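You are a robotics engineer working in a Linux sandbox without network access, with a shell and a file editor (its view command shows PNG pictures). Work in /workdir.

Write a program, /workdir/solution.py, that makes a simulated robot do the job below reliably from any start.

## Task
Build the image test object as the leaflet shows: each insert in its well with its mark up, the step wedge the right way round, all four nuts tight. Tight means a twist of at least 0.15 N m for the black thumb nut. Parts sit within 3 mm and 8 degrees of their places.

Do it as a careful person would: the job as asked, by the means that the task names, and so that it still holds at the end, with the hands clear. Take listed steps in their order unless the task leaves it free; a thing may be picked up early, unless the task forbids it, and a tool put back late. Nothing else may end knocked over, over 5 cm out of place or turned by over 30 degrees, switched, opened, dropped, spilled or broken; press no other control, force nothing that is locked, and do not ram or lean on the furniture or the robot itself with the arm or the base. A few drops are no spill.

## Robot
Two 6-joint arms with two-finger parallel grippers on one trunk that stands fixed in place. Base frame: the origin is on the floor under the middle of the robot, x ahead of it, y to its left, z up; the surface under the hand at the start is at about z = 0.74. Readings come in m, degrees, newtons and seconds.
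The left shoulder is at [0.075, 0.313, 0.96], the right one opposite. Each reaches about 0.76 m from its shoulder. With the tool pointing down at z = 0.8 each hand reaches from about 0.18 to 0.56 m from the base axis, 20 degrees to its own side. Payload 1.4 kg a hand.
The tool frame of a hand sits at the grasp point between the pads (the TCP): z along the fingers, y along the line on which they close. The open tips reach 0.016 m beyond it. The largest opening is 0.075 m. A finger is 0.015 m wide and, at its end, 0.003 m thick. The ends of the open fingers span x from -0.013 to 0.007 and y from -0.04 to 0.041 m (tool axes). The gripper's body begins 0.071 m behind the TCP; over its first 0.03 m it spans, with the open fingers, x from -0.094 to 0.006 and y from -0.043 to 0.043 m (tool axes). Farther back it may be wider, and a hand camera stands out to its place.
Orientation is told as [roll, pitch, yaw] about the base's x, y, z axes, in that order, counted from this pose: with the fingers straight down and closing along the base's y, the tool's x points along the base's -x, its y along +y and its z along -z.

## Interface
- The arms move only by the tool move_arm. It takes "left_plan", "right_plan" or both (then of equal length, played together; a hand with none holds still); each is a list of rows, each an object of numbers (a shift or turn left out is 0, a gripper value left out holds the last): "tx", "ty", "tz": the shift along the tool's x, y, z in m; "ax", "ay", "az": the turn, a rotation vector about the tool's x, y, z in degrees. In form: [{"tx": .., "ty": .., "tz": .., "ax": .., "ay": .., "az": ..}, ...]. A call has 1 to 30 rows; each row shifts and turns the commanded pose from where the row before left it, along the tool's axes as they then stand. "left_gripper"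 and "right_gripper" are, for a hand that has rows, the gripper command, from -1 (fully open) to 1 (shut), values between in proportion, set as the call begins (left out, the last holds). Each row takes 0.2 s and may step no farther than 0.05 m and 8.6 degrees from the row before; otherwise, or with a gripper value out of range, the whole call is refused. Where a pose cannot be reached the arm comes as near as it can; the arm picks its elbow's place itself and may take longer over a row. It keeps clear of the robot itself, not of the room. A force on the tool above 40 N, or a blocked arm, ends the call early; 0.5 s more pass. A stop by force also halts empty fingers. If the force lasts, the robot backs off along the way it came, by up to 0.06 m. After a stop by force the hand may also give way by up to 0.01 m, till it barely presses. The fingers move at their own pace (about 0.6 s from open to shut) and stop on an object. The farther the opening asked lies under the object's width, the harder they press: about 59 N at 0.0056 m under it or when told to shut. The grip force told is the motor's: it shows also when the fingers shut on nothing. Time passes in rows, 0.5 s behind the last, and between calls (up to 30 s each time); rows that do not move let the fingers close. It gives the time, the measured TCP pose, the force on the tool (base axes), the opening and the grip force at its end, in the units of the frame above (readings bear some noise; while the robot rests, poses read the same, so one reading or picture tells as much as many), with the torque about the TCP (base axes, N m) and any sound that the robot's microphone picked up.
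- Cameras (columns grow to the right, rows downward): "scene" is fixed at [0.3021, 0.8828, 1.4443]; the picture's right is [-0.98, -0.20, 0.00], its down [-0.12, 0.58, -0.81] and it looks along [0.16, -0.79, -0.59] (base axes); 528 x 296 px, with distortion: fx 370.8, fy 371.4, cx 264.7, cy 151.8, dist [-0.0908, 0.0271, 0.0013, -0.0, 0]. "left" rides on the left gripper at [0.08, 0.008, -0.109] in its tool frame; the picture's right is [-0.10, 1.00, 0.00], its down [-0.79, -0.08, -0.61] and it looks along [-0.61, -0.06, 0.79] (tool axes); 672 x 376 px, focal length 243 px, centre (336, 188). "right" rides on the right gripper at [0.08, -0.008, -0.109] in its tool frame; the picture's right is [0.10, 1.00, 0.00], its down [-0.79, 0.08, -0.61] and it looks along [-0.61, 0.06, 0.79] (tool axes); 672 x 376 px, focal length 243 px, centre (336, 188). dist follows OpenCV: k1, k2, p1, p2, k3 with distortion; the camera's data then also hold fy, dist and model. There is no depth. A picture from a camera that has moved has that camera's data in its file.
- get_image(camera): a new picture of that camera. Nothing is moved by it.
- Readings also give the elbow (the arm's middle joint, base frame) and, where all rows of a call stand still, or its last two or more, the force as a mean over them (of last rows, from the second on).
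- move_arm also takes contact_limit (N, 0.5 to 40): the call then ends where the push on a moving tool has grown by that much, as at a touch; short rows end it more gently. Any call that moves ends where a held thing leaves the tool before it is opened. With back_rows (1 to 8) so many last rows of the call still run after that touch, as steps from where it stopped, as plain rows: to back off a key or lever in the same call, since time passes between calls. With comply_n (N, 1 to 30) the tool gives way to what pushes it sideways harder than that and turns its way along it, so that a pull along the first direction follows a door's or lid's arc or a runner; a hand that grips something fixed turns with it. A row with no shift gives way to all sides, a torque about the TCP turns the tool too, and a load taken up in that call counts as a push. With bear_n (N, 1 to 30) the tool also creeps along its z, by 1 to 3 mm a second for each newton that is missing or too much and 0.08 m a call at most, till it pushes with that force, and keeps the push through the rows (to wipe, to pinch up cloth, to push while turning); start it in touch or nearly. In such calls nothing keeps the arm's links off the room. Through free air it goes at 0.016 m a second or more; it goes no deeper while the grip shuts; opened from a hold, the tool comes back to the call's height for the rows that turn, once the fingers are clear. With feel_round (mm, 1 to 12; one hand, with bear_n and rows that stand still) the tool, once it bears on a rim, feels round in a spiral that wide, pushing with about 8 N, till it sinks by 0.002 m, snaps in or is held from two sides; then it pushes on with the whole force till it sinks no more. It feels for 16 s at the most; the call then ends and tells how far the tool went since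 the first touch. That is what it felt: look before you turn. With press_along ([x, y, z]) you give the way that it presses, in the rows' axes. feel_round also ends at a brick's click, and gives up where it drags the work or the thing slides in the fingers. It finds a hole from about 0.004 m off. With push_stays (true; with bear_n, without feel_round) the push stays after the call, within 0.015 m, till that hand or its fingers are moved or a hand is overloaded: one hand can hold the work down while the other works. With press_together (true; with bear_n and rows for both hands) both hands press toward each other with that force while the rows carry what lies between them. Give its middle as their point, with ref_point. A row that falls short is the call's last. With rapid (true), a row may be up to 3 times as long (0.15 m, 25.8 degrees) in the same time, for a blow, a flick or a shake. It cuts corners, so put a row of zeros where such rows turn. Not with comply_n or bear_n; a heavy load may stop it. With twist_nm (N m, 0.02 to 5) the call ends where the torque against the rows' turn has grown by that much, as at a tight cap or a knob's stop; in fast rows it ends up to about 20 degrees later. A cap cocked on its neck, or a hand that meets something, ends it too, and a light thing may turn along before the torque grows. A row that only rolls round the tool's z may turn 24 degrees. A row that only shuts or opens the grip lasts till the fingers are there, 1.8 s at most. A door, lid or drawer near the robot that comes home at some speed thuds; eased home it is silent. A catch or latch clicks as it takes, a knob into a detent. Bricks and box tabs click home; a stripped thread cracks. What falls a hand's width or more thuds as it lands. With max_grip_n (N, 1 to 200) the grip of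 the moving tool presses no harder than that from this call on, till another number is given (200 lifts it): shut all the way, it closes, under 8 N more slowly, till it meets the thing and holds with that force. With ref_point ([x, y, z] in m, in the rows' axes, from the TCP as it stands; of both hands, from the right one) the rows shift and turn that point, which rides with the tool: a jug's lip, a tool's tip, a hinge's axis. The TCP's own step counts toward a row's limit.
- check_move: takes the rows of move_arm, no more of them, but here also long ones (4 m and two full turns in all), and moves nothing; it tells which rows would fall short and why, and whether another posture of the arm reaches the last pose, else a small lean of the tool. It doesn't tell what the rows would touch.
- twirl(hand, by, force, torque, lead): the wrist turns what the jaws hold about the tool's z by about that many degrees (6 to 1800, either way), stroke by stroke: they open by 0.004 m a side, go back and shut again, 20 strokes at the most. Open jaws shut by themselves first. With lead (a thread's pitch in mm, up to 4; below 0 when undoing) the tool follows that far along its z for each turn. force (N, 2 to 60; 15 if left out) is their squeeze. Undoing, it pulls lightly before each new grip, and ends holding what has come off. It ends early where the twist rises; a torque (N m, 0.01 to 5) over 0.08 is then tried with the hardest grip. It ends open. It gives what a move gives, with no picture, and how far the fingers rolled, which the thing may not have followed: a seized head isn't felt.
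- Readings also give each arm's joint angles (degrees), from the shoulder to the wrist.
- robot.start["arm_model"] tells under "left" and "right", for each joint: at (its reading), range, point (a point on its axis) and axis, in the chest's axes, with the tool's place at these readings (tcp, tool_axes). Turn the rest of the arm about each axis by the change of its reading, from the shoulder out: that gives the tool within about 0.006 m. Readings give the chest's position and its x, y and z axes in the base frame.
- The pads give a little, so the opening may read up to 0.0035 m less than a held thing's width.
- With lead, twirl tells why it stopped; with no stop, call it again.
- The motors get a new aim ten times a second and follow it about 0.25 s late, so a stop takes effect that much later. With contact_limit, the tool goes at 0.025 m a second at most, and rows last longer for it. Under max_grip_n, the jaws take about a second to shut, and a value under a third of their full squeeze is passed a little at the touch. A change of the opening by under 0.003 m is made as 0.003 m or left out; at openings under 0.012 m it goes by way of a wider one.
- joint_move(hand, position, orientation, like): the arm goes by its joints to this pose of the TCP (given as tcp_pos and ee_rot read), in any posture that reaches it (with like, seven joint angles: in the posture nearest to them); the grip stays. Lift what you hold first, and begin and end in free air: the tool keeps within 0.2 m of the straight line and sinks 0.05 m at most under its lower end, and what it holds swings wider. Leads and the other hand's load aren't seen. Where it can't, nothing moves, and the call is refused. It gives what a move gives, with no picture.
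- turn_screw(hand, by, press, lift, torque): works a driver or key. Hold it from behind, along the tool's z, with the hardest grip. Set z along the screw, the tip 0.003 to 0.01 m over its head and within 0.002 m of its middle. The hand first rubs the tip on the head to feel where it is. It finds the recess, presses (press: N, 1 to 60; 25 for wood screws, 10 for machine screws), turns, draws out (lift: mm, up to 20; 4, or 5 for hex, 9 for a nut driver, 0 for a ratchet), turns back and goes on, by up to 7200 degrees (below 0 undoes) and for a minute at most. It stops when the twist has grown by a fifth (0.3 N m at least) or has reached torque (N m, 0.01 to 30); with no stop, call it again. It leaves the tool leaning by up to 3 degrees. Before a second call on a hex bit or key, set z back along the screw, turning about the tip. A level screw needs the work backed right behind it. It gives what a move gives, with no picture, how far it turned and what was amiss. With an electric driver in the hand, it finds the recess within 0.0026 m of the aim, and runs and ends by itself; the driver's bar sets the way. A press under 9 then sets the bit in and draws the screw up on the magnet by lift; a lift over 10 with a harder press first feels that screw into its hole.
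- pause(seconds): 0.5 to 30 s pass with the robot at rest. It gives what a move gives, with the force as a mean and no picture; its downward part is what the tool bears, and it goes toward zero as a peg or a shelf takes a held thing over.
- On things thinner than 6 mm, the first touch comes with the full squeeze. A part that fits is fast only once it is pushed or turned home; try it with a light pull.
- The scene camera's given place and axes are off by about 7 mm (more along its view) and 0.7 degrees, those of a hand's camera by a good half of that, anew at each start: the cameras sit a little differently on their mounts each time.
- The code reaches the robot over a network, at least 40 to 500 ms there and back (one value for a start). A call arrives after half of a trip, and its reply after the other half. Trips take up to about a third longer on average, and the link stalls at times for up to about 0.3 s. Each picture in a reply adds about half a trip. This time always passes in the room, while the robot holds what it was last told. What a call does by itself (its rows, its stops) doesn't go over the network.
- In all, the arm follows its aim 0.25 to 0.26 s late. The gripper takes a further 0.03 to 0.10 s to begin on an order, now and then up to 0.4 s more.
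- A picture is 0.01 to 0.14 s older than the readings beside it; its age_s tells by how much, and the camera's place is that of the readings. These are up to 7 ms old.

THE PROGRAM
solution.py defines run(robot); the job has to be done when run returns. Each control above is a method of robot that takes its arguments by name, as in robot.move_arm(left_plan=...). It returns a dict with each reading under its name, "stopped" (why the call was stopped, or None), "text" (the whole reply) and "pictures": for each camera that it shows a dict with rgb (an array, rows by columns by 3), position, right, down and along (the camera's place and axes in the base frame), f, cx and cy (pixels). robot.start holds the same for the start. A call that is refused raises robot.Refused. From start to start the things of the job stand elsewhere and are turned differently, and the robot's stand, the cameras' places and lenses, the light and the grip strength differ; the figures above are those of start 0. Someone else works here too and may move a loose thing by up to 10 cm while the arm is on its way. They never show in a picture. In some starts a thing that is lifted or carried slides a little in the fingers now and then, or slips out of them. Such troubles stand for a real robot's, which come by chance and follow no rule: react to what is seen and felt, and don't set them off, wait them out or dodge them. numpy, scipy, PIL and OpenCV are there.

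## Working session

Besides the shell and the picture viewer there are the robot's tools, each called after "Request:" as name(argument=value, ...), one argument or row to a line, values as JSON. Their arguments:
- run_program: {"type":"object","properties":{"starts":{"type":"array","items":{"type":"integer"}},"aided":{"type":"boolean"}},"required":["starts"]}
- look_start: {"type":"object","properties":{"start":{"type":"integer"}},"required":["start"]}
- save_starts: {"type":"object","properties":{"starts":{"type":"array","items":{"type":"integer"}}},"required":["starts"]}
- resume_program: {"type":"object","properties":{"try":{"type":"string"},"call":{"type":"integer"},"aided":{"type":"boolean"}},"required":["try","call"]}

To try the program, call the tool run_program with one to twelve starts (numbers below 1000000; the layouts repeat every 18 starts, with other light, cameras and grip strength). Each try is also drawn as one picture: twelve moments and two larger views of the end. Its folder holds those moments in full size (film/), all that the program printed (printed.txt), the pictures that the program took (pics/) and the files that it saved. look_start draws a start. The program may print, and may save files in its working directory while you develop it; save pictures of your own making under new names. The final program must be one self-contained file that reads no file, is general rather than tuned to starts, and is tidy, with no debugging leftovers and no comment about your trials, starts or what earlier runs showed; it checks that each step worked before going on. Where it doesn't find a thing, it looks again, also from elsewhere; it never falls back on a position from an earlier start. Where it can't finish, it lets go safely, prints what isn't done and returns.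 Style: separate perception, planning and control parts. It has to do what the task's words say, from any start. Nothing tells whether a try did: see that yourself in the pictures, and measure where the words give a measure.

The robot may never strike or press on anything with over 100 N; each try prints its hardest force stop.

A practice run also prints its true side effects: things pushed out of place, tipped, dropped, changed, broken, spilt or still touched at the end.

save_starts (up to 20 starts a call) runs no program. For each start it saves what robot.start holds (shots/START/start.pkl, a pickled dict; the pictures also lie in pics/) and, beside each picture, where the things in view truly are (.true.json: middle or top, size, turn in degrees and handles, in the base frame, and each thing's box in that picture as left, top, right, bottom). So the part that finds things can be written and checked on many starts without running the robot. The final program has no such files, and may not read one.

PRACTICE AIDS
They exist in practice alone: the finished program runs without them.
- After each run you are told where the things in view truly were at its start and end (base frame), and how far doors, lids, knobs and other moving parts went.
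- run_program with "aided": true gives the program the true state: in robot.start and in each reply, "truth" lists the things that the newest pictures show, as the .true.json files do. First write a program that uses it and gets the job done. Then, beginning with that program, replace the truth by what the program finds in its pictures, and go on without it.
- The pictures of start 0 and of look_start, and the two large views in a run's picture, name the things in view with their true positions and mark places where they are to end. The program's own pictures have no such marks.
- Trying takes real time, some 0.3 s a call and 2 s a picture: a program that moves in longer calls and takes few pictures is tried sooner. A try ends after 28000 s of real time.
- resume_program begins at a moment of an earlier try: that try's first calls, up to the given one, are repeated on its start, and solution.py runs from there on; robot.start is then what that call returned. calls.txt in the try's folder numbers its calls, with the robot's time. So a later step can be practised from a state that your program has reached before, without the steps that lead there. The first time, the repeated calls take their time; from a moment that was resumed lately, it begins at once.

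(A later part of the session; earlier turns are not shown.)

```bash
cd /workdir && cat src/a_geom.py src/b_edges.py src/c_plate.py
```

```text
import contextlib
import copy
import functools
import itertools
import math

import cv2
import numpy as np
from scipy.linalg import block_diag
from scipy.optimize import least_squares

# ----------------------------------------------------------------------------
# Geometry and kinematics (metres, degrees, 4x4 poses)
# ----------------------------------------------------------------------------

UP = np.array([0.0, 0.0, 1.0])
TOOL_DOWN = np.diag([-1.0, 1.0, -1.0])
JOINTS = [0, 1, 3, 4, 5, 6]


def turn(vector):
    """Rotation matrix of a rotation vector in degrees."""
    return cv2.Rodrigues(np.radians(np.asarray(vector, float)))[0]


def turn_of(matrix):
    """Rotation vector, in degrees, of a rotation matrix."""
    skew = 0.5 * np.array([matrix[2, 1] - matrix[1, 2], matrix[0, 2] - matrix[2, 0],
                           matrix[1, 0] - matrix[0, 1]])
    sine, cosine = np.linalg.norm(skew), 0.5 * (np.trace(matrix) - 1)
    if cosine < -0.9:
        return np.degrees(cv2.Rodrigues(np.ascontiguousarray(matrix))[0].ravel())
    return np.degrees(skew * (math.atan2(sine, cosine) / sine if sine > 1e-9 else 1.0))


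def pose(position=(0, 0, 0), rotation=None):
    out = np.eye(4)
    out[:3, 3] = position
    if rotation is not None:
        out[:3, :3] = rotation
    return out


def flat_pose(x, y, z, yaw):
    return pose((x, y, z), turn((0, 0, yaw)))


def tool_pose(position, yaw=0.0, tilt=0.0):
    """Fingers down, camera looking along yaw, finger tips swung forward by tilt."""
    return pose(position, turn((0, 0, yaw)) @ turn((0, -tilt, 0)) @ TOOL_DOWN)


def lying_pose(position, yaw):
    """A frame whose z lies level and points along yaw."""
    return pose(position, turn((0, 0, yaw)) @ turn((0, 90, 0)))


def overturned(frame):
    return frame @ pose(rotation=turn((180, 0, 0)))


def levelled(frame, height):
    return flat_pose(*frame[:2, 3], height, yaw_of(frame))


def spun(frame, angle):
    """The frame turned about its own z."""
    return frame @ flat_pose(0, 0, 0, angle)


def inverse(frame):
    return pose(-frame[:3, :3].T @ frame[:3, 3], frame[:3, :3].T)


def apply(frame, points):
    return np.asarray(points, float) @ frame[:3, :3].T + frame[:3, 3]


def shifted(frame, shift):
    return pose(frame[:3, 3] + shift, frame[:3, :3])


def nudged(frame, step):
    """The frame shifted by step[:3] and turned about its own origin by step[3:]."""
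    return pose(frame[:3, 3] + step[:3], turn(step[3:6]) @ frame[:3, :3])


def difference(goal, frame):
    """The step that nudges frame onto goal."""
    return np.r_[goal[:3, 3] - frame[:3, 3], turn_of(goal[:3, :3] @ frame[:3, :3].T)]


def yaw_of(frame):
    return math.degrees(math.atan2(frame[1, 0], frame[0, 0]))


def lean_of(frame):
    return math.degrees(math.acos(np.clip(frame[2, 2], -1, 1)))


def apart(one, other):
    """The distance between two frames, seen from above."""
    return np.linalg.norm(one[:2, 3] - other[:2, 3])


def bearing(vector):
    return math.degrees(math.atan2(vector[1], vector[0]))


def heading(yaw):
    return np.array([math.cos(math.radians(yaw)), math.sin(math.radians(yaw)), 0.0])


def wrap(angle, period=360.0):
    return (angle + period / 2) % period - period / 2


def unit(vector):
    return vector / np.maximum(np.linalg.norm(vector, axis=-1, keepdims=True), 1e-12)


def orthonormal(matrix):
    left, _, right = np.linalg.svd(matrix)
    return left @ right


def box(*axes):
    return np.array(list(itertools.product(*axes)))


def filled(corners, spacing=0.007):
    """Points all through a solid whose eight corners are in the order that box gives."""
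    points = corners.reshape(2, 2, 2, 3)
    for axis in range(3):
        first, last = np.moveaxis(points, axis, 0)
        count = math.ceil(np.linalg.norm(last - first, axis=-1).max() / spacing) + 1
        points = np.linspace(first, last, count, axis=axis)
    return points.reshape(-1, 3)


class Chain:
    """The arm as its motors read it."""

    def __init__(self, start, hand):
        model = start["arm_model"][hand]
        chest = pose(start["chest position"], orthonormal(np.array(start["chest axes"]).T))
        self.zero = np.array(model["at"])[JOINTS]
        self.limits = np.array(model["range"])[JOINTS]
        self.points = apply(chest, np.array(model["point"])[JOINTS])
        self.axes = unit(np.array(model["axis"])[JOINTS]) @ chest[:3, :3].T
        self.tool = chest @ pose(model["tcp"], orthonormal(np.array(model["tool_axes"]).T))
        self.twists = np.zeros((6, 4, 4))
        for twist, axis, point in zip(self.twists, self.axes, self.points):
            twist[:3, :3] = np.cross(np.eye(3), axis)
            twist[:3, 3] = np.cross(point, axis)
        self.twists2 = self.twists @ self.twists

    def links(self, joints):
        angles = np.radians(joints - self.zero)[:, None, None]
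        frames = np.eye(4) + np.sin(angles) * self.twists + (1 - np.cos(angles)) * self.twists2
        for i in range(1, 6):
            frames[i] = frames[i - 1] @ frames[i]
        return frames

    def forward(self, joints):
        return self.links(joints)[5] @ self.tool

    def jacobian(self, joints):
        """Tool pose and its shift (m) and turn (degrees) for a degree of each joint."""
        frames = self.links(joints)
        tool = frames[5] @ self.tool
        axes = np.einsum("ijk,ik->ij", frames[:, :3, :3], self.axes)
        points = np.einsum("ijk,ik->ij", frames[:, :3, :3], self.points) + frames[:, :3, 3]
        levers = np.radians(tool[:3, 3] - points)
        shifts = axes[:, [1, 2, 0]] * levers[:, [2, 0, 1]] - axes[:, [2, 0, 1]] * levers[:, [1, 2, 0]]
        return tool, np.vstack([shifts.T, axes.T])

    def solve(self, goal, seed):
        """Joint angles for a tool pose, near the seed; None where there are none."""
        weights = np.array([200.0, 200, 200, 1, 1, 1])
        joints = np.array(seed, float)
        for _ in range(16):
            tool, jacobian = self.jacobian(joints)
            error = difference(goal, tool) * weights
            if np.abs(error).max() < 1e-3:
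                return joints
            jacobian = jacobian * weights[:, None]
            step = np.linalg.solve(jacobian.T @ jacobian + 1e-4 * np.eye(6), jacobian.T @ error)
            joints += step * min(1.0, 20 / np.abs(step).max())
            joints[2] = max(joints[2], 15.0)
        return None
from a_geom import *
# ----------------------------------------------------------------------------
# Perception: pictures, and fitting known shapes to their edges
# ----------------------------------------------------------------------------

GAMMA = 2.6
FAINT = 0.04
EDGE_BIAS = 0.15
WHITE, BLACK, ANY = np.full(3, 1 / 3), np.full(3, -1 / 3), np.zeros(3)


class View:
    """A picture in linear light, with the pose of its camera."""

    def __init__(self, picture, camera, gains=(1, 1, 1)):
        linear = (picture["rgb"].astype(np.float32) / 255) ** GAMMA * np.float32(gains)
        self.image = cv2.GaussianBlur(linear, (0, 0), 0.7)
        self.camera = camera
        self.focal = picture["f"]
        self.centre = np.array([picture["cx"], picture["cy"]]) - 0.5
        self.hidden = np.zeros(linear.shape[:2], np.uint8)

    @property
    def eye(self):
        return self.camera[:3, 3]

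    def project(self, points):
        local = (points - self.eye) @ self.camera[:3, :3]
        return local[..., :2] / np.maximum(local[..., 2:], 1e-3) * self.focal + self.centre

    def rays(self, pixels):
        flat = (np.asarray(pixels, float) - self.centre) / self.focal
        return np.concatenate([flat, np.ones(flat.shape[:-1] + (1,))], -1) @ self.camera[:3, :3].T

    def on_level(self, pixels, height):
        rays = self.rays(pixels)
        return self.eye + rays * ((height - self.eye[2]) / np.minimum(rays[..., 2:], -1e-3))

    def without(self, solids, margin):
        """The same view with convex solids, each given by its corners, counted as hiding it."""
        mask = np.zeros_like(self.hidden)
        for corners in solids:
            corners = corners[(corners - self.eye) @ self.camera[:3, 2] > 0.02]
            if len(corners) > 2:
                hull = cv2.convexHull(np.round(self.project(corners)).astype(np.int32))
                cv2.fillConvexPoly(mask, hull, 1)
        view = copy.copy(self)
        view.hidden = self.hidden | cv2.dilate(mask, np.ones((2 * margin + 1,) * 2, np.uint8))
        return view

    def from_above(self, grid):
        """Colours at a grid of points; not a number where they are out of sight."""
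        pixels = self.project(grid)
        colours = sample(self.image, pixels)
        colours[sample(self.hidden, pixels, 1) > 0] = np.nan
        return colours


def level_grid(centre, half, cell, height):
    steps = np.arange(-round(half / cell), round(half / cell) + 1) * cell
    x, y = np.meshgrid(steps + centre[0], steps + centre[1])
    return np.dstack([x, y, np.full_like(x, height)])


def sample(image, pixels, outside=np.nan):
    grid = pixels.reshape(-1, pixels.shape[-2], 2).astype(np.float32)
    values = cv2.remap(image, grid, None, cv2.INTER_LINEAR, borderMode=cv2.BORDER_CONSTANT,
                       borderValue=(outside,) * 4)
    return values.reshape(pixels.shape[:-1] + image.shape[2:])


def edges(points, along, outward, colour):
    """Rows of edge points: place, direction, outward side, and the colour that drops outward.

    A colour of zeros stands for a change of any kind.
    """
    return np.hstack(np.broadcast_arrays(np.atleast_2d(points), along, outward, colour))


def spokes(count):
    angles = (np.arange(count) + 0.5) * 2 * math.pi / count
    return np.c_[np.cos(angles), np.sin(angles), np.zeros(count)]


def circle_edges(centre, radius, colour, count=32):
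    out = spokes(count)
    return edges(np.array(centre) + radius * out, np.cross(UP, out), out, colour)


def line_edges(start, end, outward, colour, spacing=0.003):
    start, end = np.array(start, float), np.array(end, float)
    count = max(1, round(np.linalg.norm(end - start) / spacing))
    steps = (np.arange(count)[:, None] + 0.5) / count
    return edges(start + steps * (end - start), unit(end - start), outward, colour)


def rectangle_edges(centre, half_x, half_y, colour, spacing=0.004):
    rows = []
    for sign in (1, -1):
        for out, along in (((sign * half_x, 0, 0), (0, half_y - 0.002, 0)),
                           ((0, sign * half_y, 0), (half_x - 0.002, 0, 0))):
            middle = np.add(centre, out)
            rows.append(line_edges(middle - along, middle + along, unit(np.array(out)), colour,
                                   spacing))
    return np.vstack(rows)


def cylinder_edges(eye, radius, bottom, top, fillet, colour, count=40):
    """The outline of an upright cylinder with rounded rims, as seen from eye."""
    out, rows = spokes(count), []
    facing = out @ eye > radius
    for height, side in ((bottom + fillet, -1), (top - fillet, 1)):
        rim = circle_edges(height * UP, radius - fillet, colour, count)
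        rise = eye[2] - height
        rim[:, :3] += fillet * unit(out * rise - np.outer(out @ eye - radius, UP)) * np.sign(rise)
        rows.append(rim[facing == (side * rise < 0)])
    distance = math.hypot(*eye[:2])
    for sign in (1, -1) if distance > 1.2 * radius else ():
        out = heading(bearing(eye) + sign * math.degrees(math.acos(radius / distance)))
        rows.append(line_edges(radius * out + bottom * UP, radius * out + top * UP, out, colour, 0.002))
    return np.vstack(rows)


def crossing(eye, points, radius, bottom, top):
    """Whether the lines from eye through some points meet an upright cylinder."""
    sight = eye - points
    slope = sight[:, :2] / (sight[:, 2:] + 1e-9)
    rise = -(points[:, :2] * slope).sum(1) / (np.square(slope).sum(1) + 1e-9)
    rise = np.clip(rise, bottom - points[:, 2], top - points[:, 2])
    return np.linalg.norm(points[:, :2] + slope * rise[:, None], axis=1) < radius


class EdgeMatch:
    """Where the edges of a shape at a given pose are found in one view."""

    def __init__(self, view, shape, frame, reach):
        rows = shape(apply(inverse(frame), view.eye))
        points = apply(frame, rows[:, :3])
        pixels = view.project(points)
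        keep = sample(view.hidden, pixels[None], 1)[0] == 0
        keep &= (points - view.eye) @ view.camera[:3, 2] > 0.03
        self.view, self.share = view, keep.mean()
        rows, points, pixels = rows[keep], points[keep], pixels[keep]
        self.local, self.normals, self.found = rows[:, :3], pixels, pixels
        self.strength = np.zeros(len(rows))
        if not len(rows):
            return
        along = view.project(points + 1e-4 * rows[:, 3:6] @ frame[:3, :3].T) - pixels
        out = view.project(points + 1e-4 * rows[:, 6:9] @ frame[:3, :3].T) - pixels
        normals = unit(along[:, ::-1] * (1, -1))
        normals *= np.where((normals * out).sum(1) < 0, -1, 1)[:, None]
        offsets = np.arange(-reach - 1, reach + 1.01, 0.5)
        profiles = sample(view.image, pixels[:, None] + offsets[:, None] * normals[:, None])
        drops = np.nan_to_num(profiles[:, :-2] - profiles[:, 2:])
        colours = rows[:, 9:12]
        drops = np.where(colours.any(1)[:, None], np.einsum("nsc,nc->ns", drops, colours),
                         np.linalg.norm(drops, axis=2) / math.sqrt(3))
        offsets = offsets[1:-1]
        best = 1 + np.argmax((drops * np.exp(-0.5 * (offsets / reach) ** 2))[:, 1:-1], 1)
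        index = np.arange(len(rows))
        before, peak, after = (drops[index, best + k] for k in (-1, 0, 1))
        bend = np.minimum(before - 2 * peak + after, -1e-9)
        shift = offsets[best] + np.clip(0.25 * (before - after) / bend, -0.5, 0.5)
        level = np.nan_to_num(profiles[index, best + 1].mean(1), nan=1.0)
        valid = (peak >= before) & (peak >= after) & np.isfinite(profiles).all((1, 2))
        self.strength = np.where(valid, peak / (level + 0.01), 0)
        self.normals, self.found = normals, pixels + shift[:, None] * normals

    def misses(self, frame):
        """Distances in pixels from the found edges, and their slopes for a nudge of the frame."""
        view = self.view
        points = apply(frame, self.local)
        local = (points - view.eye) @ view.camera[:3, :3]
        flat = local[:, :2] / local[:, 2:]
        misses = ((flat * view.focal + view.centre - self.found) * self.normals).sum(1)
        slope = np.c_[self.normals, -(self.normals * flat).sum(1)] * view.focal / local[:, 2:]
        slope = slope @ view.camera[:3, :3].T
        return misses, np.c_[slope, np.radians(np.cross(points - frame[:3, 3], slope))]


class Fit:
    """The pose of a shape that best explains its edges in some views.

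    spread holds the standard deviations of the guess (three shifts, three turns), in the axes
    of `axes`. support counts the edge points that agree with the result, and quality is their
    share of all that should show. All edges may seem shifted outward alike, by about EDGE_BIAS px.
    """

    def __init__(self, views, shape, guess, spread, reaches=(6, 4, 2.5, 2), start=None, axes=np.eye(3)):
        basis = np.kron(np.eye(2), axes)
        prior = block_diag(basis @ np.diag(1 / np.square(spread)) @ basis.T, EDGE_BIAS ** -2)
        self.pose = guess if start is None else start
        for reach in reaches:
            matches = [EdgeMatch(view, shape, self.pose, reach) for view in views]
            trust = np.clip(np.concatenate([m.strength for m in matches]) / FAINT - 0.5, 0, 1)
            for scale in (0.5 * reach, 0.3 * reach, 0.2 * reach, 0.2 * reach):
                misses, slopes = map(np.concatenate, zip(*(m.misses(self.pose) for m in matches)))
                slopes = np.c_[slopes, np.ones(len(slopes))]
                weights = trust / (1 + (misses / scale) ** 2) / (0.3 + 0.1 * reach) ** 2
                information = slopes.T @ (slopes * weights[:, None]) + prior
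                pull = prior[:, :6] @ difference(guess, self.pose) - slopes.T @ (weights * misses)
                self.pose = nudged(self.pose, np.linalg.solve(information, pull))
        self.matches, self.misses = matches, misses
        self.agree = trust * (np.abs(misses) < 0.8)
        self.support = self.agree.sum()
        self.quality = self.support / max(len(misses), 1)
        self.deviation = np.sqrt(np.diag(np.linalg.inv(information)))[:6]
from b_edges import *
# ----------------------------------------------------------------------------
# Perception: the pink plate (+x toward its slot, +y away from its chest wall side)
# ----------------------------------------------------------------------------

TABLE = 0.74
PLATE_TOP = 0.76
PLATE_HALF = np.array([0.1, 0.0675])
PLATE_CORNERS = box(*np.outer(PLATE_HALF, (-1, 1)), (0,))
WELL_RADIUS, WELL_DEPTH = 0.0115, 0.01
WELLS = {(column, row): (-0.016 + 0.038 * column, 0.038 * row) for column in (-1, 0, 1) for row in (-1, 0, 1)}
SLOT, SLOT_HALF = (0.05925, 0.0), (0.00875, 0.03675)
STUDS = [(-0.086, -0.054), (0.086, 0.054), (-0.086, 0.054), (0.086, -0.054)]
STUD_RADIUS, STUD_HEIGHT = 0.003, 0.031
TABLE_COLOUR = np.array([0.72, 1.3, 0.98])
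WORK_CENTRE = np.array([0.45, 0.0, PLATE_TOP])
PINK = (1, -0.3, 0)


def plate_shift(one, other):
    """How far the corners of the plate move between two poses."""
    return np.linalg.norm(apply(one, PLATE_CORNERS) - apply(other, PLATE_CORNERS), axis=1).max()


def colour_gains(view):
    """White balance that gives the bare table its usual colour."""
    colours = view.from_above(level_grid(WORK_CENTRE - (0.1, 0, 0), 0.2, 0.005, TABLE))
    colours = colours[np.isfinite(colours).all(2)] + 1e-3
    shares = colours / colours.mean(1, keepdims=True)
    greenness = shares[:, 1] - shares[:, 0]
    return np.float32(TABLE_COLOUR / np.median(shares[greenness >= np.percentile(greenness, 60)], 0))


def plate_shape(seats):
    """Edges of the plate's face and of the tops of the parts in these seats, where nothing hides them."""
    hollows = np.vstack([circle_edges((*well, 0), WELL_RADIUS, PINK, 24) for well in WELLS.values()]
                        + [rectangle_edges((*SLOT, 0), *SLOT_HALF, PINK)])
    hollows[:, 6:9] *= -1
    rows = np.vstack([hollows, rectangle_edges((0, 0, 0), *PLATE_HALF, PINK)]
                     + [seat.kind.top + np.r_[seat.frame[:3, 3], np.zeros(9)] for seat in seats])
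    posts = np.array([(x, y, STUD_RADIUS, STUD_HEIGHT) for x, y in STUDS]
                     + [post for seat in seats for post in seat.kind.posts(seat.frame)])
    offset, rise = posts[:, :2] - rows[:, None, :2], posts[:, 3] - rows[:, 2:3]

    def shape(eye):
        sight = eye - rows[:, :3]
        slope = (sight[:, :2] / sight[:, 2:])[:, None]
        height = np.clip((offset * slope).sum(2) / (np.square(slope).sum(2) + 1e-9), 0, rise)
        gaps = np.linalg.norm(offset - slope * height[..., None], axis=2) - posts[:, 2]
        return rows[((gaps > 0.0015) | (rise < 0.002)).all(1)]
    return shape


def plate_template(cell, yaw, scale):
    x, y, _ = np.moveaxis(level_grid((0, 0), 0.135, cell, 0) @ turn((0, 0, yaw)) / scale, 2, 0)
    beyond = np.maximum(np.abs(x) - PLATE_HALF[0], np.abs(y) - PLATE_HALF[1])
    template = np.select([beyond < 0, beyond < 0.014], [1.0, -1.0])
    for well in WELLS.values():
        template[np.hypot(x - well[0], y - well[1]) < WELL_RADIUS] = -2
    template[(np.abs(x - SLOT[0]) < SLOT_HALF[0]) & (np.abs(y) < SLOT_HALF[1])] = -2
    return np.float32(template / scale)


def plate_guesses(view, centre, distance, yaws):
    """The likeliest poses of the plate within some distance of centre, best first."""
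    cell = 0.003
    grid = level_grid(centre, distance + 0.135, cell, PLATE_TOP)
    red, green, blue = np.moveaxis(view.from_above(grid), 2, 0)
    pink = np.nan_to_num(np.tanh(((red - green) / (red + green + 0.01) - 0.07) / 0.06))
    pink[blue < 0.2 * red] = -1
    found = []
    for yaw in yaws:
        for scale in (0.9, 1.0, 1.1):
            template = plate_template(cell, yaw, scale)
            _, score, _, (column, row) = cv2.minMaxLoc(cv2.matchTemplate(pink, template, cv2.TM_CCORR))
            middle = grid[row + len(template) // 2, column + len(template) // 2]
            found.append((score, flat_pose(*(view.eye + (middle - view.eye) / scale), yaw)))
    guesses = [guess for _, guess in sorted(found, key=lambda entry: -entry[0])[:4]]
    return guesses + [spun(guesses[0], 180)]


def fit_plate(view, seats, guesses, spread, least):
    """The best fit of the plate from some guesses; None if fewer than so many edge points show."""
    shape = plate_shape(seats)
    best = max((Fit([view], shape, guess, spread, (9, 7, 5, 4, 3, 2.5, 2, 2)) for guess in guesses),
               key=lambda fit: fit.support)
    return best if best.support > least and best.quality > 0.55 else None
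```

```bash
cd /workdir && cat src/d_parts.py
```

```text
from c_plate import *
# ----------------------------------------------------------------------------
# Perception: the kinds of loose part
# ----------------------------------------------------------------------------

TRAY_FLOOR = 0.744
CELL = 0.0015
GREY_HUE, TABLE_HUE = (0.32, 0.355, 0.325), TABLE_COLOUR / 3


def likeness(colours, hue, tolerance):
    """How like a hue some colours are, whatever their brightness; 0 where out of sight."""
    shares = (colours + 5e-4) / (colours + 5e-4).sum(-1, keepdims=True)
    return np.nan_to_num(np.exp(-(np.linalg.norm(shares - np.float32(hue), axis=-1) / tolerance) ** 4))


def prominence(light):
    """The logarithm of each cell's brightness over that of its surroundings."""
    levels = 40 * np.log(np.nan_to_num(light, nan=0.15) / 0.002 + 1)
    return (levels - cv2.medianBlur(np.uint8(np.minimum(levels, 255)), 41)) / 40


def disc(size):
    return cv2.getStructuringElement(cv2.MORPH_ELLIPSE, (size, size))


def whiteness(colours):
    return likeness(colours, GREY_HUE, 0.09) * np.clip(prominence(colours.min(2)) / 0.8, 0, 1)


def blackness(colours):
    """Dark spots, without thin lines such as the shadow of a rim."""
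    dark = likeness(colours, GREY_HUE, 0.18) * np.clip(-prominence(colours.max(2)) / 1.3, 0, 1)
    return cv2.morphologyEx(dark, cv2.MORPH_OPEN, disc(11))


def peaks(score, least, most=14):
    """Cells whose score is the highest of their neighbourhood, best first."""
    rows, columns = np.nonzero((score == cv2.dilate(score, np.ones((15, 15), np.uint8))) & (score > least))
    return sorted(zip(rows, columns), key=lambda cell: -score[cell])[:most]


def ring_edges(centre, outer, inner, count):
    hole = circle_edges(centre, inner, BLACK, round(count * inner / outer) + 4)
    return np.vstack([circle_edges(centre, outer, WHITE, count), hole])


def floor_height(view, point):
    """The height of the tray or the table near a point, by the colour around it."""
    around = view.from_above((point * (1, 1, 0) + TRAY_FLOOR * UP + 0.024 * spokes(24))[None])
    grey, green = (likeness(around, hue, 0.06).sum() for hue in (GREY_HUE, TABLE_HUE))
    return TRAY_FLOOR if grey >= green else TABLE


class Kind:
    """What all kinds share. A part's frame is at half its height, with z up as it stands.

    symmetry is the turn after which it looks the same (0: any), width what the fingers span,
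    grip how far over its foot they end, sway how far it may tip between them, and top holds the
    edges that show once it is seated.
    """

    symmetry, weight, sway, hue = 0, 0.0, 2.0, GREY_HUE
    top = np.zeros((0, 12))

    def __init__(self, name, width, height, grip):
        self.name, self.width, self.height, self.grip = name, width, height, grip

    @property
    def span(self):
        """How far the part reaches from its middle."""
        return np.linalg.norm(self.corners[:, :2], axis=1).max()

    def resting(self, frame, floor):
        return shifted(frame, UP * (floor - apply(frame, self.corners)[:, 2].min()))

    def settled(self, frame):
        """The pose into which the part rocks when it is let go."""
        if abs(frame[2, 2]) < 0.7:
            return lying_pose(frame[:3, 3], bearing(frame[:3, 2]))
        upright = flat_pose(*frame[:3, 3], yaw_of(frame))
        return upright if frame[2, 2] > 0 else overturned(upright)

    def takes(self, yaws):
        """Whether a hand at these yaws to the part can take it."""
        return np.ones(len(yaws), bool)

    def posts(self, frame):
        """Upright cylinders (x, y, radius, top) that hide what the part hides."""
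        return []

    def with_mark(self, view, frame):
        """The frame turned to where the part's mark points."""
        return frame

    def turned_like(self, frame, other):
        """The frame, turned as near to the other as the part's symmetry allows."""
        angle = yaw_of(inverse(frame) @ other) * (max(lean_of(frame), lean_of(other)) < 45)
        return spun(frame, angle - (wrap(angle, self.symmetry) if self.symmetry else 0))

    def rivals(self, frame):
        """Poses that one view alone may confuse with this one."""
        return []

    def lodgings(self, depth):
        """Poses, from that of its seat, in which the part may stay on its way in."""
        return [pose(rise * UP) for rise in np.arange(0, depth + 0.002, 0.004)]


class Round(Kind):
    """A cylinder, perhaps with a bore. contrast is how it differs from the ground."""

    fillet, neck = 0.0006, 0.0

    def __init__(self, name, radius, height, grip, hue, contrast, bore=0.0):
        super().__init__(name, 2 * radius, height, grip)
        self.radius, self.hue, self.contrast, self.bore = radius, hue, np.array(contrast), bore
        self.white = hue == GREY_HUE and self.contrast.sum() > 0
        self.corners = np.vstack([radius * spokes(12) + end * UP * height / 2 for end in (-1, 1)])
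        self.bulk = self.corners

    def outline(self, eye):
        half = self.height / 2
        return cylinder_edges(eye, self.radius, -half, half, self.fillet, ANY if self.white else self.contrast)

    def shape(self, eye):
        half, rows = self.height / 2, [self.outline(eye)]
        if abs(eye[2]) - half > 0.25 * np.linalg.norm(eye):
            face = (0, 0, math.copysign(half, eye[2]))
            if eye[2] > 0 and len(self.top):
                rows = [rows[0][rows[0][:, 2] < half - self.fillet], self.top]
            if self.white:
                rows.append(circle_edges(face, self.radius, ANY, 24)[spokes(24) @ eye > self.radius])
            if self.bore:
                rows.append(circle_edges(face, self.bore, BLACK, 12))
        return np.vstack(rows)

    def patches(self, eye):
        """Points of the surface that face the eye, and their hues."""
        around, sight = spokes(24), unit(eye)
        side = [self.radius * out + UP * (self.neck / 2 + (self.height - self.neck) * share)
                for out in around[around @ sight > 0.35] for share in (-0.25, 0, 0.25)]
        end = [0.6 * self.radius * out + UP * math.copysign(self.height / 2, eye[2])
               for out in around if abs(sight[2]) > 0.35]
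        end_hue = GREY_HUE if len(self.top) and eye[2] > 0 else self.hue
        return np.array(side + end), np.array([self.hue] * len(side) + [end_hue] * len(end))

    def blocks(self, frame):
        """The room that the part takes, as rows of x, y, yaw, half sizes, rounding and top."""
        axis, top = frame[:3, 2], apply(frame, self.corners)[:, 2].max()
        return [(*frame[:2, 3], bearing(axis), self.height / 2 * math.hypot(*axis[:2]), 0, self.radius, top)]

    @property
    def reversible(self):
        return not (self.neck or len(self.top))

    def rivals(self, frame):
        return [frame, overturned(frame)] if 45 < lean_of(frame) < 135 and not self.reversible else []

    def posts(self, frame):
        return [(*frame[:2, 3], self.radius, frame[2, 3] + self.height / 2)]

    def guesses(self, view, centre, distance, deck):
        """For each spot that looks like this kind: poses that stand, and poses that have fallen."""
        rise = self.height * (0.4 if len(self.top) else 0.8)
        grid = level_grid(centre, distance, CELL, (deck or TRAY_FLOOR) + rise)
        colours = view.from_above(grid)
        evidence = (whiteness(colours) if self.white else blackness(colours) if self.hue == GREY_HUE
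                    else likeness(colours, self.hue, 0.19))
        for cell in peaks(cv2.GaussianBlur(evidence, (0, 0), 0.7 * self.radius / CELL), 0.13):
            pixel = view.project(grid[cell])
            floor = deck or floor_height(view, view.on_level(pixel, TRAY_FLOOR + 0.008))
            spot = view.on_level(pixel, floor + rise) * (1, 1, 0)
            away = 0.005 * unit((spot - view.eye) * (1, 1, 0))
            standing = [pose(spot + k * away + UP * (floor + self.height / 2)) for k in (0, 1, -1, 2, -2)]
            middle = view.on_level(pixel, floor + self.radius)
            fallen = [lying_pose(middle, yaw) for yaw in range(0, 180 if self.reversible else 360, 30)]
            yield standing, fallen + ([] if self.reversible else [overturned(frame) for frame in standing])


class Nut(Round):
    """A thumb nut: a wide head on a thin neck."""

    neck, neck_radius = 0.005, 0.007

    def outline(self, eye):
        half = self.height / 2
        head, neck = (self.radius, self.neck - half, half), (self.neck_radius, -half, self.neck - half)
        outlines = [cylinder_edges(eye, *head, self.fillet, BLACK), cylinder_edges(eye, *neck, self.fillet, BLACK, 24)]
        return np.vstack([rows[~crossing(eye, rows[:, :3], *other)] for rows, other in zip(outlines, (neck, head))])


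class Insert(Round):
    """An insert. The dark mark on its white label repeats so many times a turn, first at mark_yaw."""

    fillet = 0.0012

    def __init__(self, name, hue, contrast, repeats=0, mark_yaw=0):
        super().__init__(name, 0.011, 0.028, 0.014, hue, contrast)
        self.repeats, self.mark_yaw, self.symmetry = repeats, mark_yaw, repeats and 360 // repeats
        self.top = circle_edges((0, 0, self.height / 2), 0.0085, -self.contrast, 24)

    def with_mark(self, view, frame):
        if not self.repeats:
            return frame
        label = level_grid((0, 0), 0.0075, 0.0003, self.height / 2)
        light = sample(view.image, view.project(apply(frame, label)), 0).sum(2) + 1e-6
        ink = 1 - light / cv2.morphologyEx(light, cv2.MORPH_CLOSE, disc(15))
        spots = label @ (1, 1j, 0)
        wave = ink * np.exp(1j * self.repeats * np.angle(spots) - ((np.abs(spots) - 0.0045) / 0.0018) ** 2)
        return spun(frame, np.degrees(np.angle(wave.sum())) / self.repeats - self.mark_yaw)


class Wedge(Kind):
    """The step wedge, with its high end toward its +y."""

    symmetry, weight, sway = 360, 0.6, 0.3
    treads = [(0.0144 * (step - 2), 0.002 + 0.003 * step) for step in range(5)]
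    corners = box((-0.008, 0.008), (-0.036, 0.036), (-0.014, 0.014)) - np.outer([0, 1, 0, 0] * 2, 0.012 * UP)
    bulk = filled(corners)
    top = np.vstack([line_edges((side * 0.008, y - 0.006, z), (side * 0.008, y + 0.006, z), (side, 0, 0), ANY, 0.002)
                     for (y, z), side in itertools.product(treads, (1, -1))])

    def takes(self, yaws):
        return yaws % 180 == 90

    def rivals(self, frame):
        return [spun(frame, flip) @ pose((0, 0.0144 * steps, 0)) for flip in (0, 180) for steps in range(-2, 3)]

    def lodgings(self, depth):
        return super().lodgings(depth) + [pose((0, end * shift, depth / 2), turn((8 * end, 0, 0)))
                                          for end in (1, -1) for shift in (0.002, 0.004, 0.006, 0.008)]

    def shape(self, eye):
        def across(y, z, side, colour):
            return line_edges((-0.006, y, z), (0.006, y, z), (0, side, 0), colour, 0.002)

        rows = [self.top, across(-0.036, 0.002, -1, ANY), across(0.036, 0.014, 1, ANY)]
        for y, z in self.treads[1:]:
            if y - 0.0072 - eye[1] > 0.2 * np.linalg.norm(eye):
                rows += [across(y - 0.0072, z, -1, WHITE), across(y - 0.0072, z - 0.003, 1, WHITE)]
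        return np.vstack(rows)

    def patches(self, eye):
        points = np.array([(x, y, z) for y, z in self.treads for x in (-0.004, 0.004)])
        return points, np.array([self.hue] * len(points))

    def blocks(self, frame):
        return [(*frame[:2, 3], bearing(frame[:3, 1]), 0.036, 0.008 + 0.006 * abs(frame[2, 0]), 0,
                 apply(frame, self.corners)[:, 2].max())]

    def posts(self, frame):
        return [(x, y, 0.008, z) for x, y, z in apply(frame, [(0, y, z) for y, z in self.treads])]

    def guesses(self, view, centre, distance, deck):
        grid = level_grid(centre, distance + 0.05, CELL, (deck or TRAY_FLOOR) + 0.022)
        evidence = whiteness(view.from_above(grid)) ** 0.5
        yaws, scores = range(0, 180, 10), []
        for yaw in yaws:
            x, y, _ = np.moveaxis(np.abs(level_grid((0, 0), 0.048, CELL, 0) @ turn((0, 0, yaw))), 2, 0)
            bar = (x < 0.008) & (y < 0.036)
            rim = (x < 0.016) & (y < 0.046) & ~bar
            scores.append(cv2.filter2D(evidence, -1, np.float32(bar / bar.sum() - rim / rim.sum())))
        for cell in peaks(np.max(scores, 0), 0.2, 4):
            floor = deck or floor_height(view, grid[cell])
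            middle = view.on_level(view.project(grid[cell]), floor + 0.022) - 0.008 * UP
            yaw = yaws[np.argmax([score[cell] for score in scores])]
            yield [flat_pose(*middle, yaw + spin) for spin in (0, 8, -8, 180, 188, 172)], []


class Cover(Kind):
    """The clear cover, which shows only by the white rims of its holes and of its collar."""

    symmetry, weight, sheet = 180, 1.9, 0.006
    holes = np.array([(x, y, -0.0035) for x, y in STUDS])
    corners = box(*np.outer(PLATE_HALF, (-1, 1)), (-0.0095, -0.0035))
    bulk = filled(corners, 0.008)
    top = np.vstack([ring_edges(hole, 0.0083, 0.0037, 16) for hole in holes]
                    + [ring_edges((0, 0, 0.0095), 0.018, 0.013, 20)])

    def takes(self, yaws):
        """Only so do the rims of two holes show while it is held."""
        return np.abs(wrap(yaws - 90, 180)) < 45

    def shape(self, eye):
        return self.top

    def patches(self, eye):
        points = np.vstack([hole + 0.006 * spokes(6) for hole in self.holes])
        return points, np.array([self.hue] * len(points))

    def blocks(self, frame):
        x, y, z = frame[:3, 3]
        return [(x, y, yaw_of(frame), *PLATE_HALF, 0, z - 0.0035), (x, y, 0, 0, 0, 0.018, z + 0.0095)]

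    def posts(self, frame):
        return [(*frame[:2, 3], 0.018, frame[2, 3] + self.height / 2)]

    def guesses(self, view, centre, distance, deck):
        grid = level_grid(centre, distance + 0.12, CELL, (deck or TRAY_FLOOR) + self.sheet)
        evidence = whiteness(view.from_above(grid))
        score = cv2.GaussianBlur(evidence, (0, 0), 0.006 / CELL) - cv2.GaussianBlur(evidence, (0, 0), 0.012 / CELL)
        spots = np.array([grid[cell] for cell in peaks(score, 0.08, 24)]).reshape(-1, 3)
        found = []
        for first, second in itertools.permutations(spots, 2):
            for one, other in itertools.combinations(self.holes[:3], 2):
                if abs(np.linalg.norm(second - first) / np.linalg.norm(other - one) - 1) < 0.05:
                    frame = flat_pose(0, 0, 0, bearing(second - first) - bearing(other - one))
                    frame = shifted(frame, (first + second) / 2 - apply(frame, (one + other) / 2))
                    collar = view.on_level(view.project(apply(frame, 0.0095 * UP)), grid[0, 0, 2])
                    marks = np.vstack([apply(frame, self.holes), collar + 0.0155 * spokes(6)])
                    cells = (marks - grid[0, 0])[None, :, :2] / CELL
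                    holes, rim = sample(score, cells[:, :4], 0), sample(evidence, cells[:, 4:], 0)
                    found.append((np.minimum(holes, 0.15).sum() + 0.3 * rim.mean(), frame))
        yield [frame for _, frame in sorted(found, key=lambda entry: -entry[0])[:6]], []


BLUE = Insert("blue insert", (0.04, 0.21, 0.75), (-0.6, -0.4, 0), repeats=2, mark_yaw=45)
YELLOW = Insert("yellow insert", (0.6, 0.39, 0.01), (0.25, 0.25, -1), repeats=5)
GREEN = Insert("green insert", (0.05, 0.78, 0.17), (-0.5, 0, -0.5))
SPACER = Round("spacer", 0.008, 0.018, 0.006, GREY_HUE, WHITE, bore=0.0034)
NUT = Nut("nut", 0.0122, 0.014, 0.0045, GREY_HUE, BLACK, bore=0.003)
PLUG = Round("red plug", 0.012, 0.022, 0.0135, (0.87, 0.07, 0.06), (0, -0.6, -0.4))
WEDGE = Wedge("step wedge", 0.016, 0.028, 0.013)
COVER = Cover("cover", 0.036, 0.019, 0.0085)
KINDS = [BLUE, YELLOW, GREEN, PLUG, COVER, WEDGE, NUT, SPACER]


class Sighting:
    """A kind of part fitted to a view from a guess, and how well its edges and colours agree.

    Only what lies above a height in the part's frame is taken to show.
    """

    def __init__(self, view, kind, guess, spread, above=-1.0, **options):
        def shape(eye):
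            rows = kind.shape(eye)
            return rows[rows[:, 2] > above]

        fit = Fit([view], shape, guess, spread, **options)
        self.view, self.kind, self.quality = view, kind, fit.quality
        self.pose = kind.with_mark(view, fit.pose) if lean_of(fit.pose) < 20 else fit.pose
        self.share = fit.matches[0].share
        points, hues = kind.patches(apply(inverse(fit.pose), view.eye))
        colours = view.from_above(apply(fit.pose, points)[None])[0]
        seen = np.isfinite(colours).all(1) & (points[:, 2] > above)
        tolerance = 0.1 if kind.hue == GREY_HUE and kind is not NUT else 0.22
        self.colour = likeness(colours[seen], hues[seen], tolerance).sum() / max(seen.sum(), 1)
        self.score = self.colour * (fit.support - 0.5 * (len(fit.misses) - fit.support))
        self.good = self.quality > 0.55 and self.colour > 0.7 and self.share > 0.45
        self.range = np.linalg.norm(fit.pose[:3, 3] - view.eye)


def best_sighting(view, kind, guesses, spread, **options):
    sightings = [Sighting(view, kind, guess, spread, **options) for guess in guesses]
    return max(sightings, key=lambda sighting: (sighting.good, sighting.score), default=None)


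def detect(view, kind, centre, distance, fallen, deck=None):
    """All good sightings of a kind within about that distance of centre: on the ground, or at a deck's height."""
    found = []
    for likely, unlikely in kind.guesses(view, centre, distance, deck):
        best = best_sighting(view, kind, likely, [0.006, 0.006, 0.002, 0.3, 0.3, 6])
        if fallen and unlikely and not (best.good and best.quality > 0.85):
            other = best_sighting(view, kind, unlikely, [0.006, 0.006, 0.002, 0.3, 0.3, 20])
            if other.good and other.quality > 0.7 and (not best.good or other.score > best.score):
                best = other
        if best and best.good:
            found.append(best)
    return found
```

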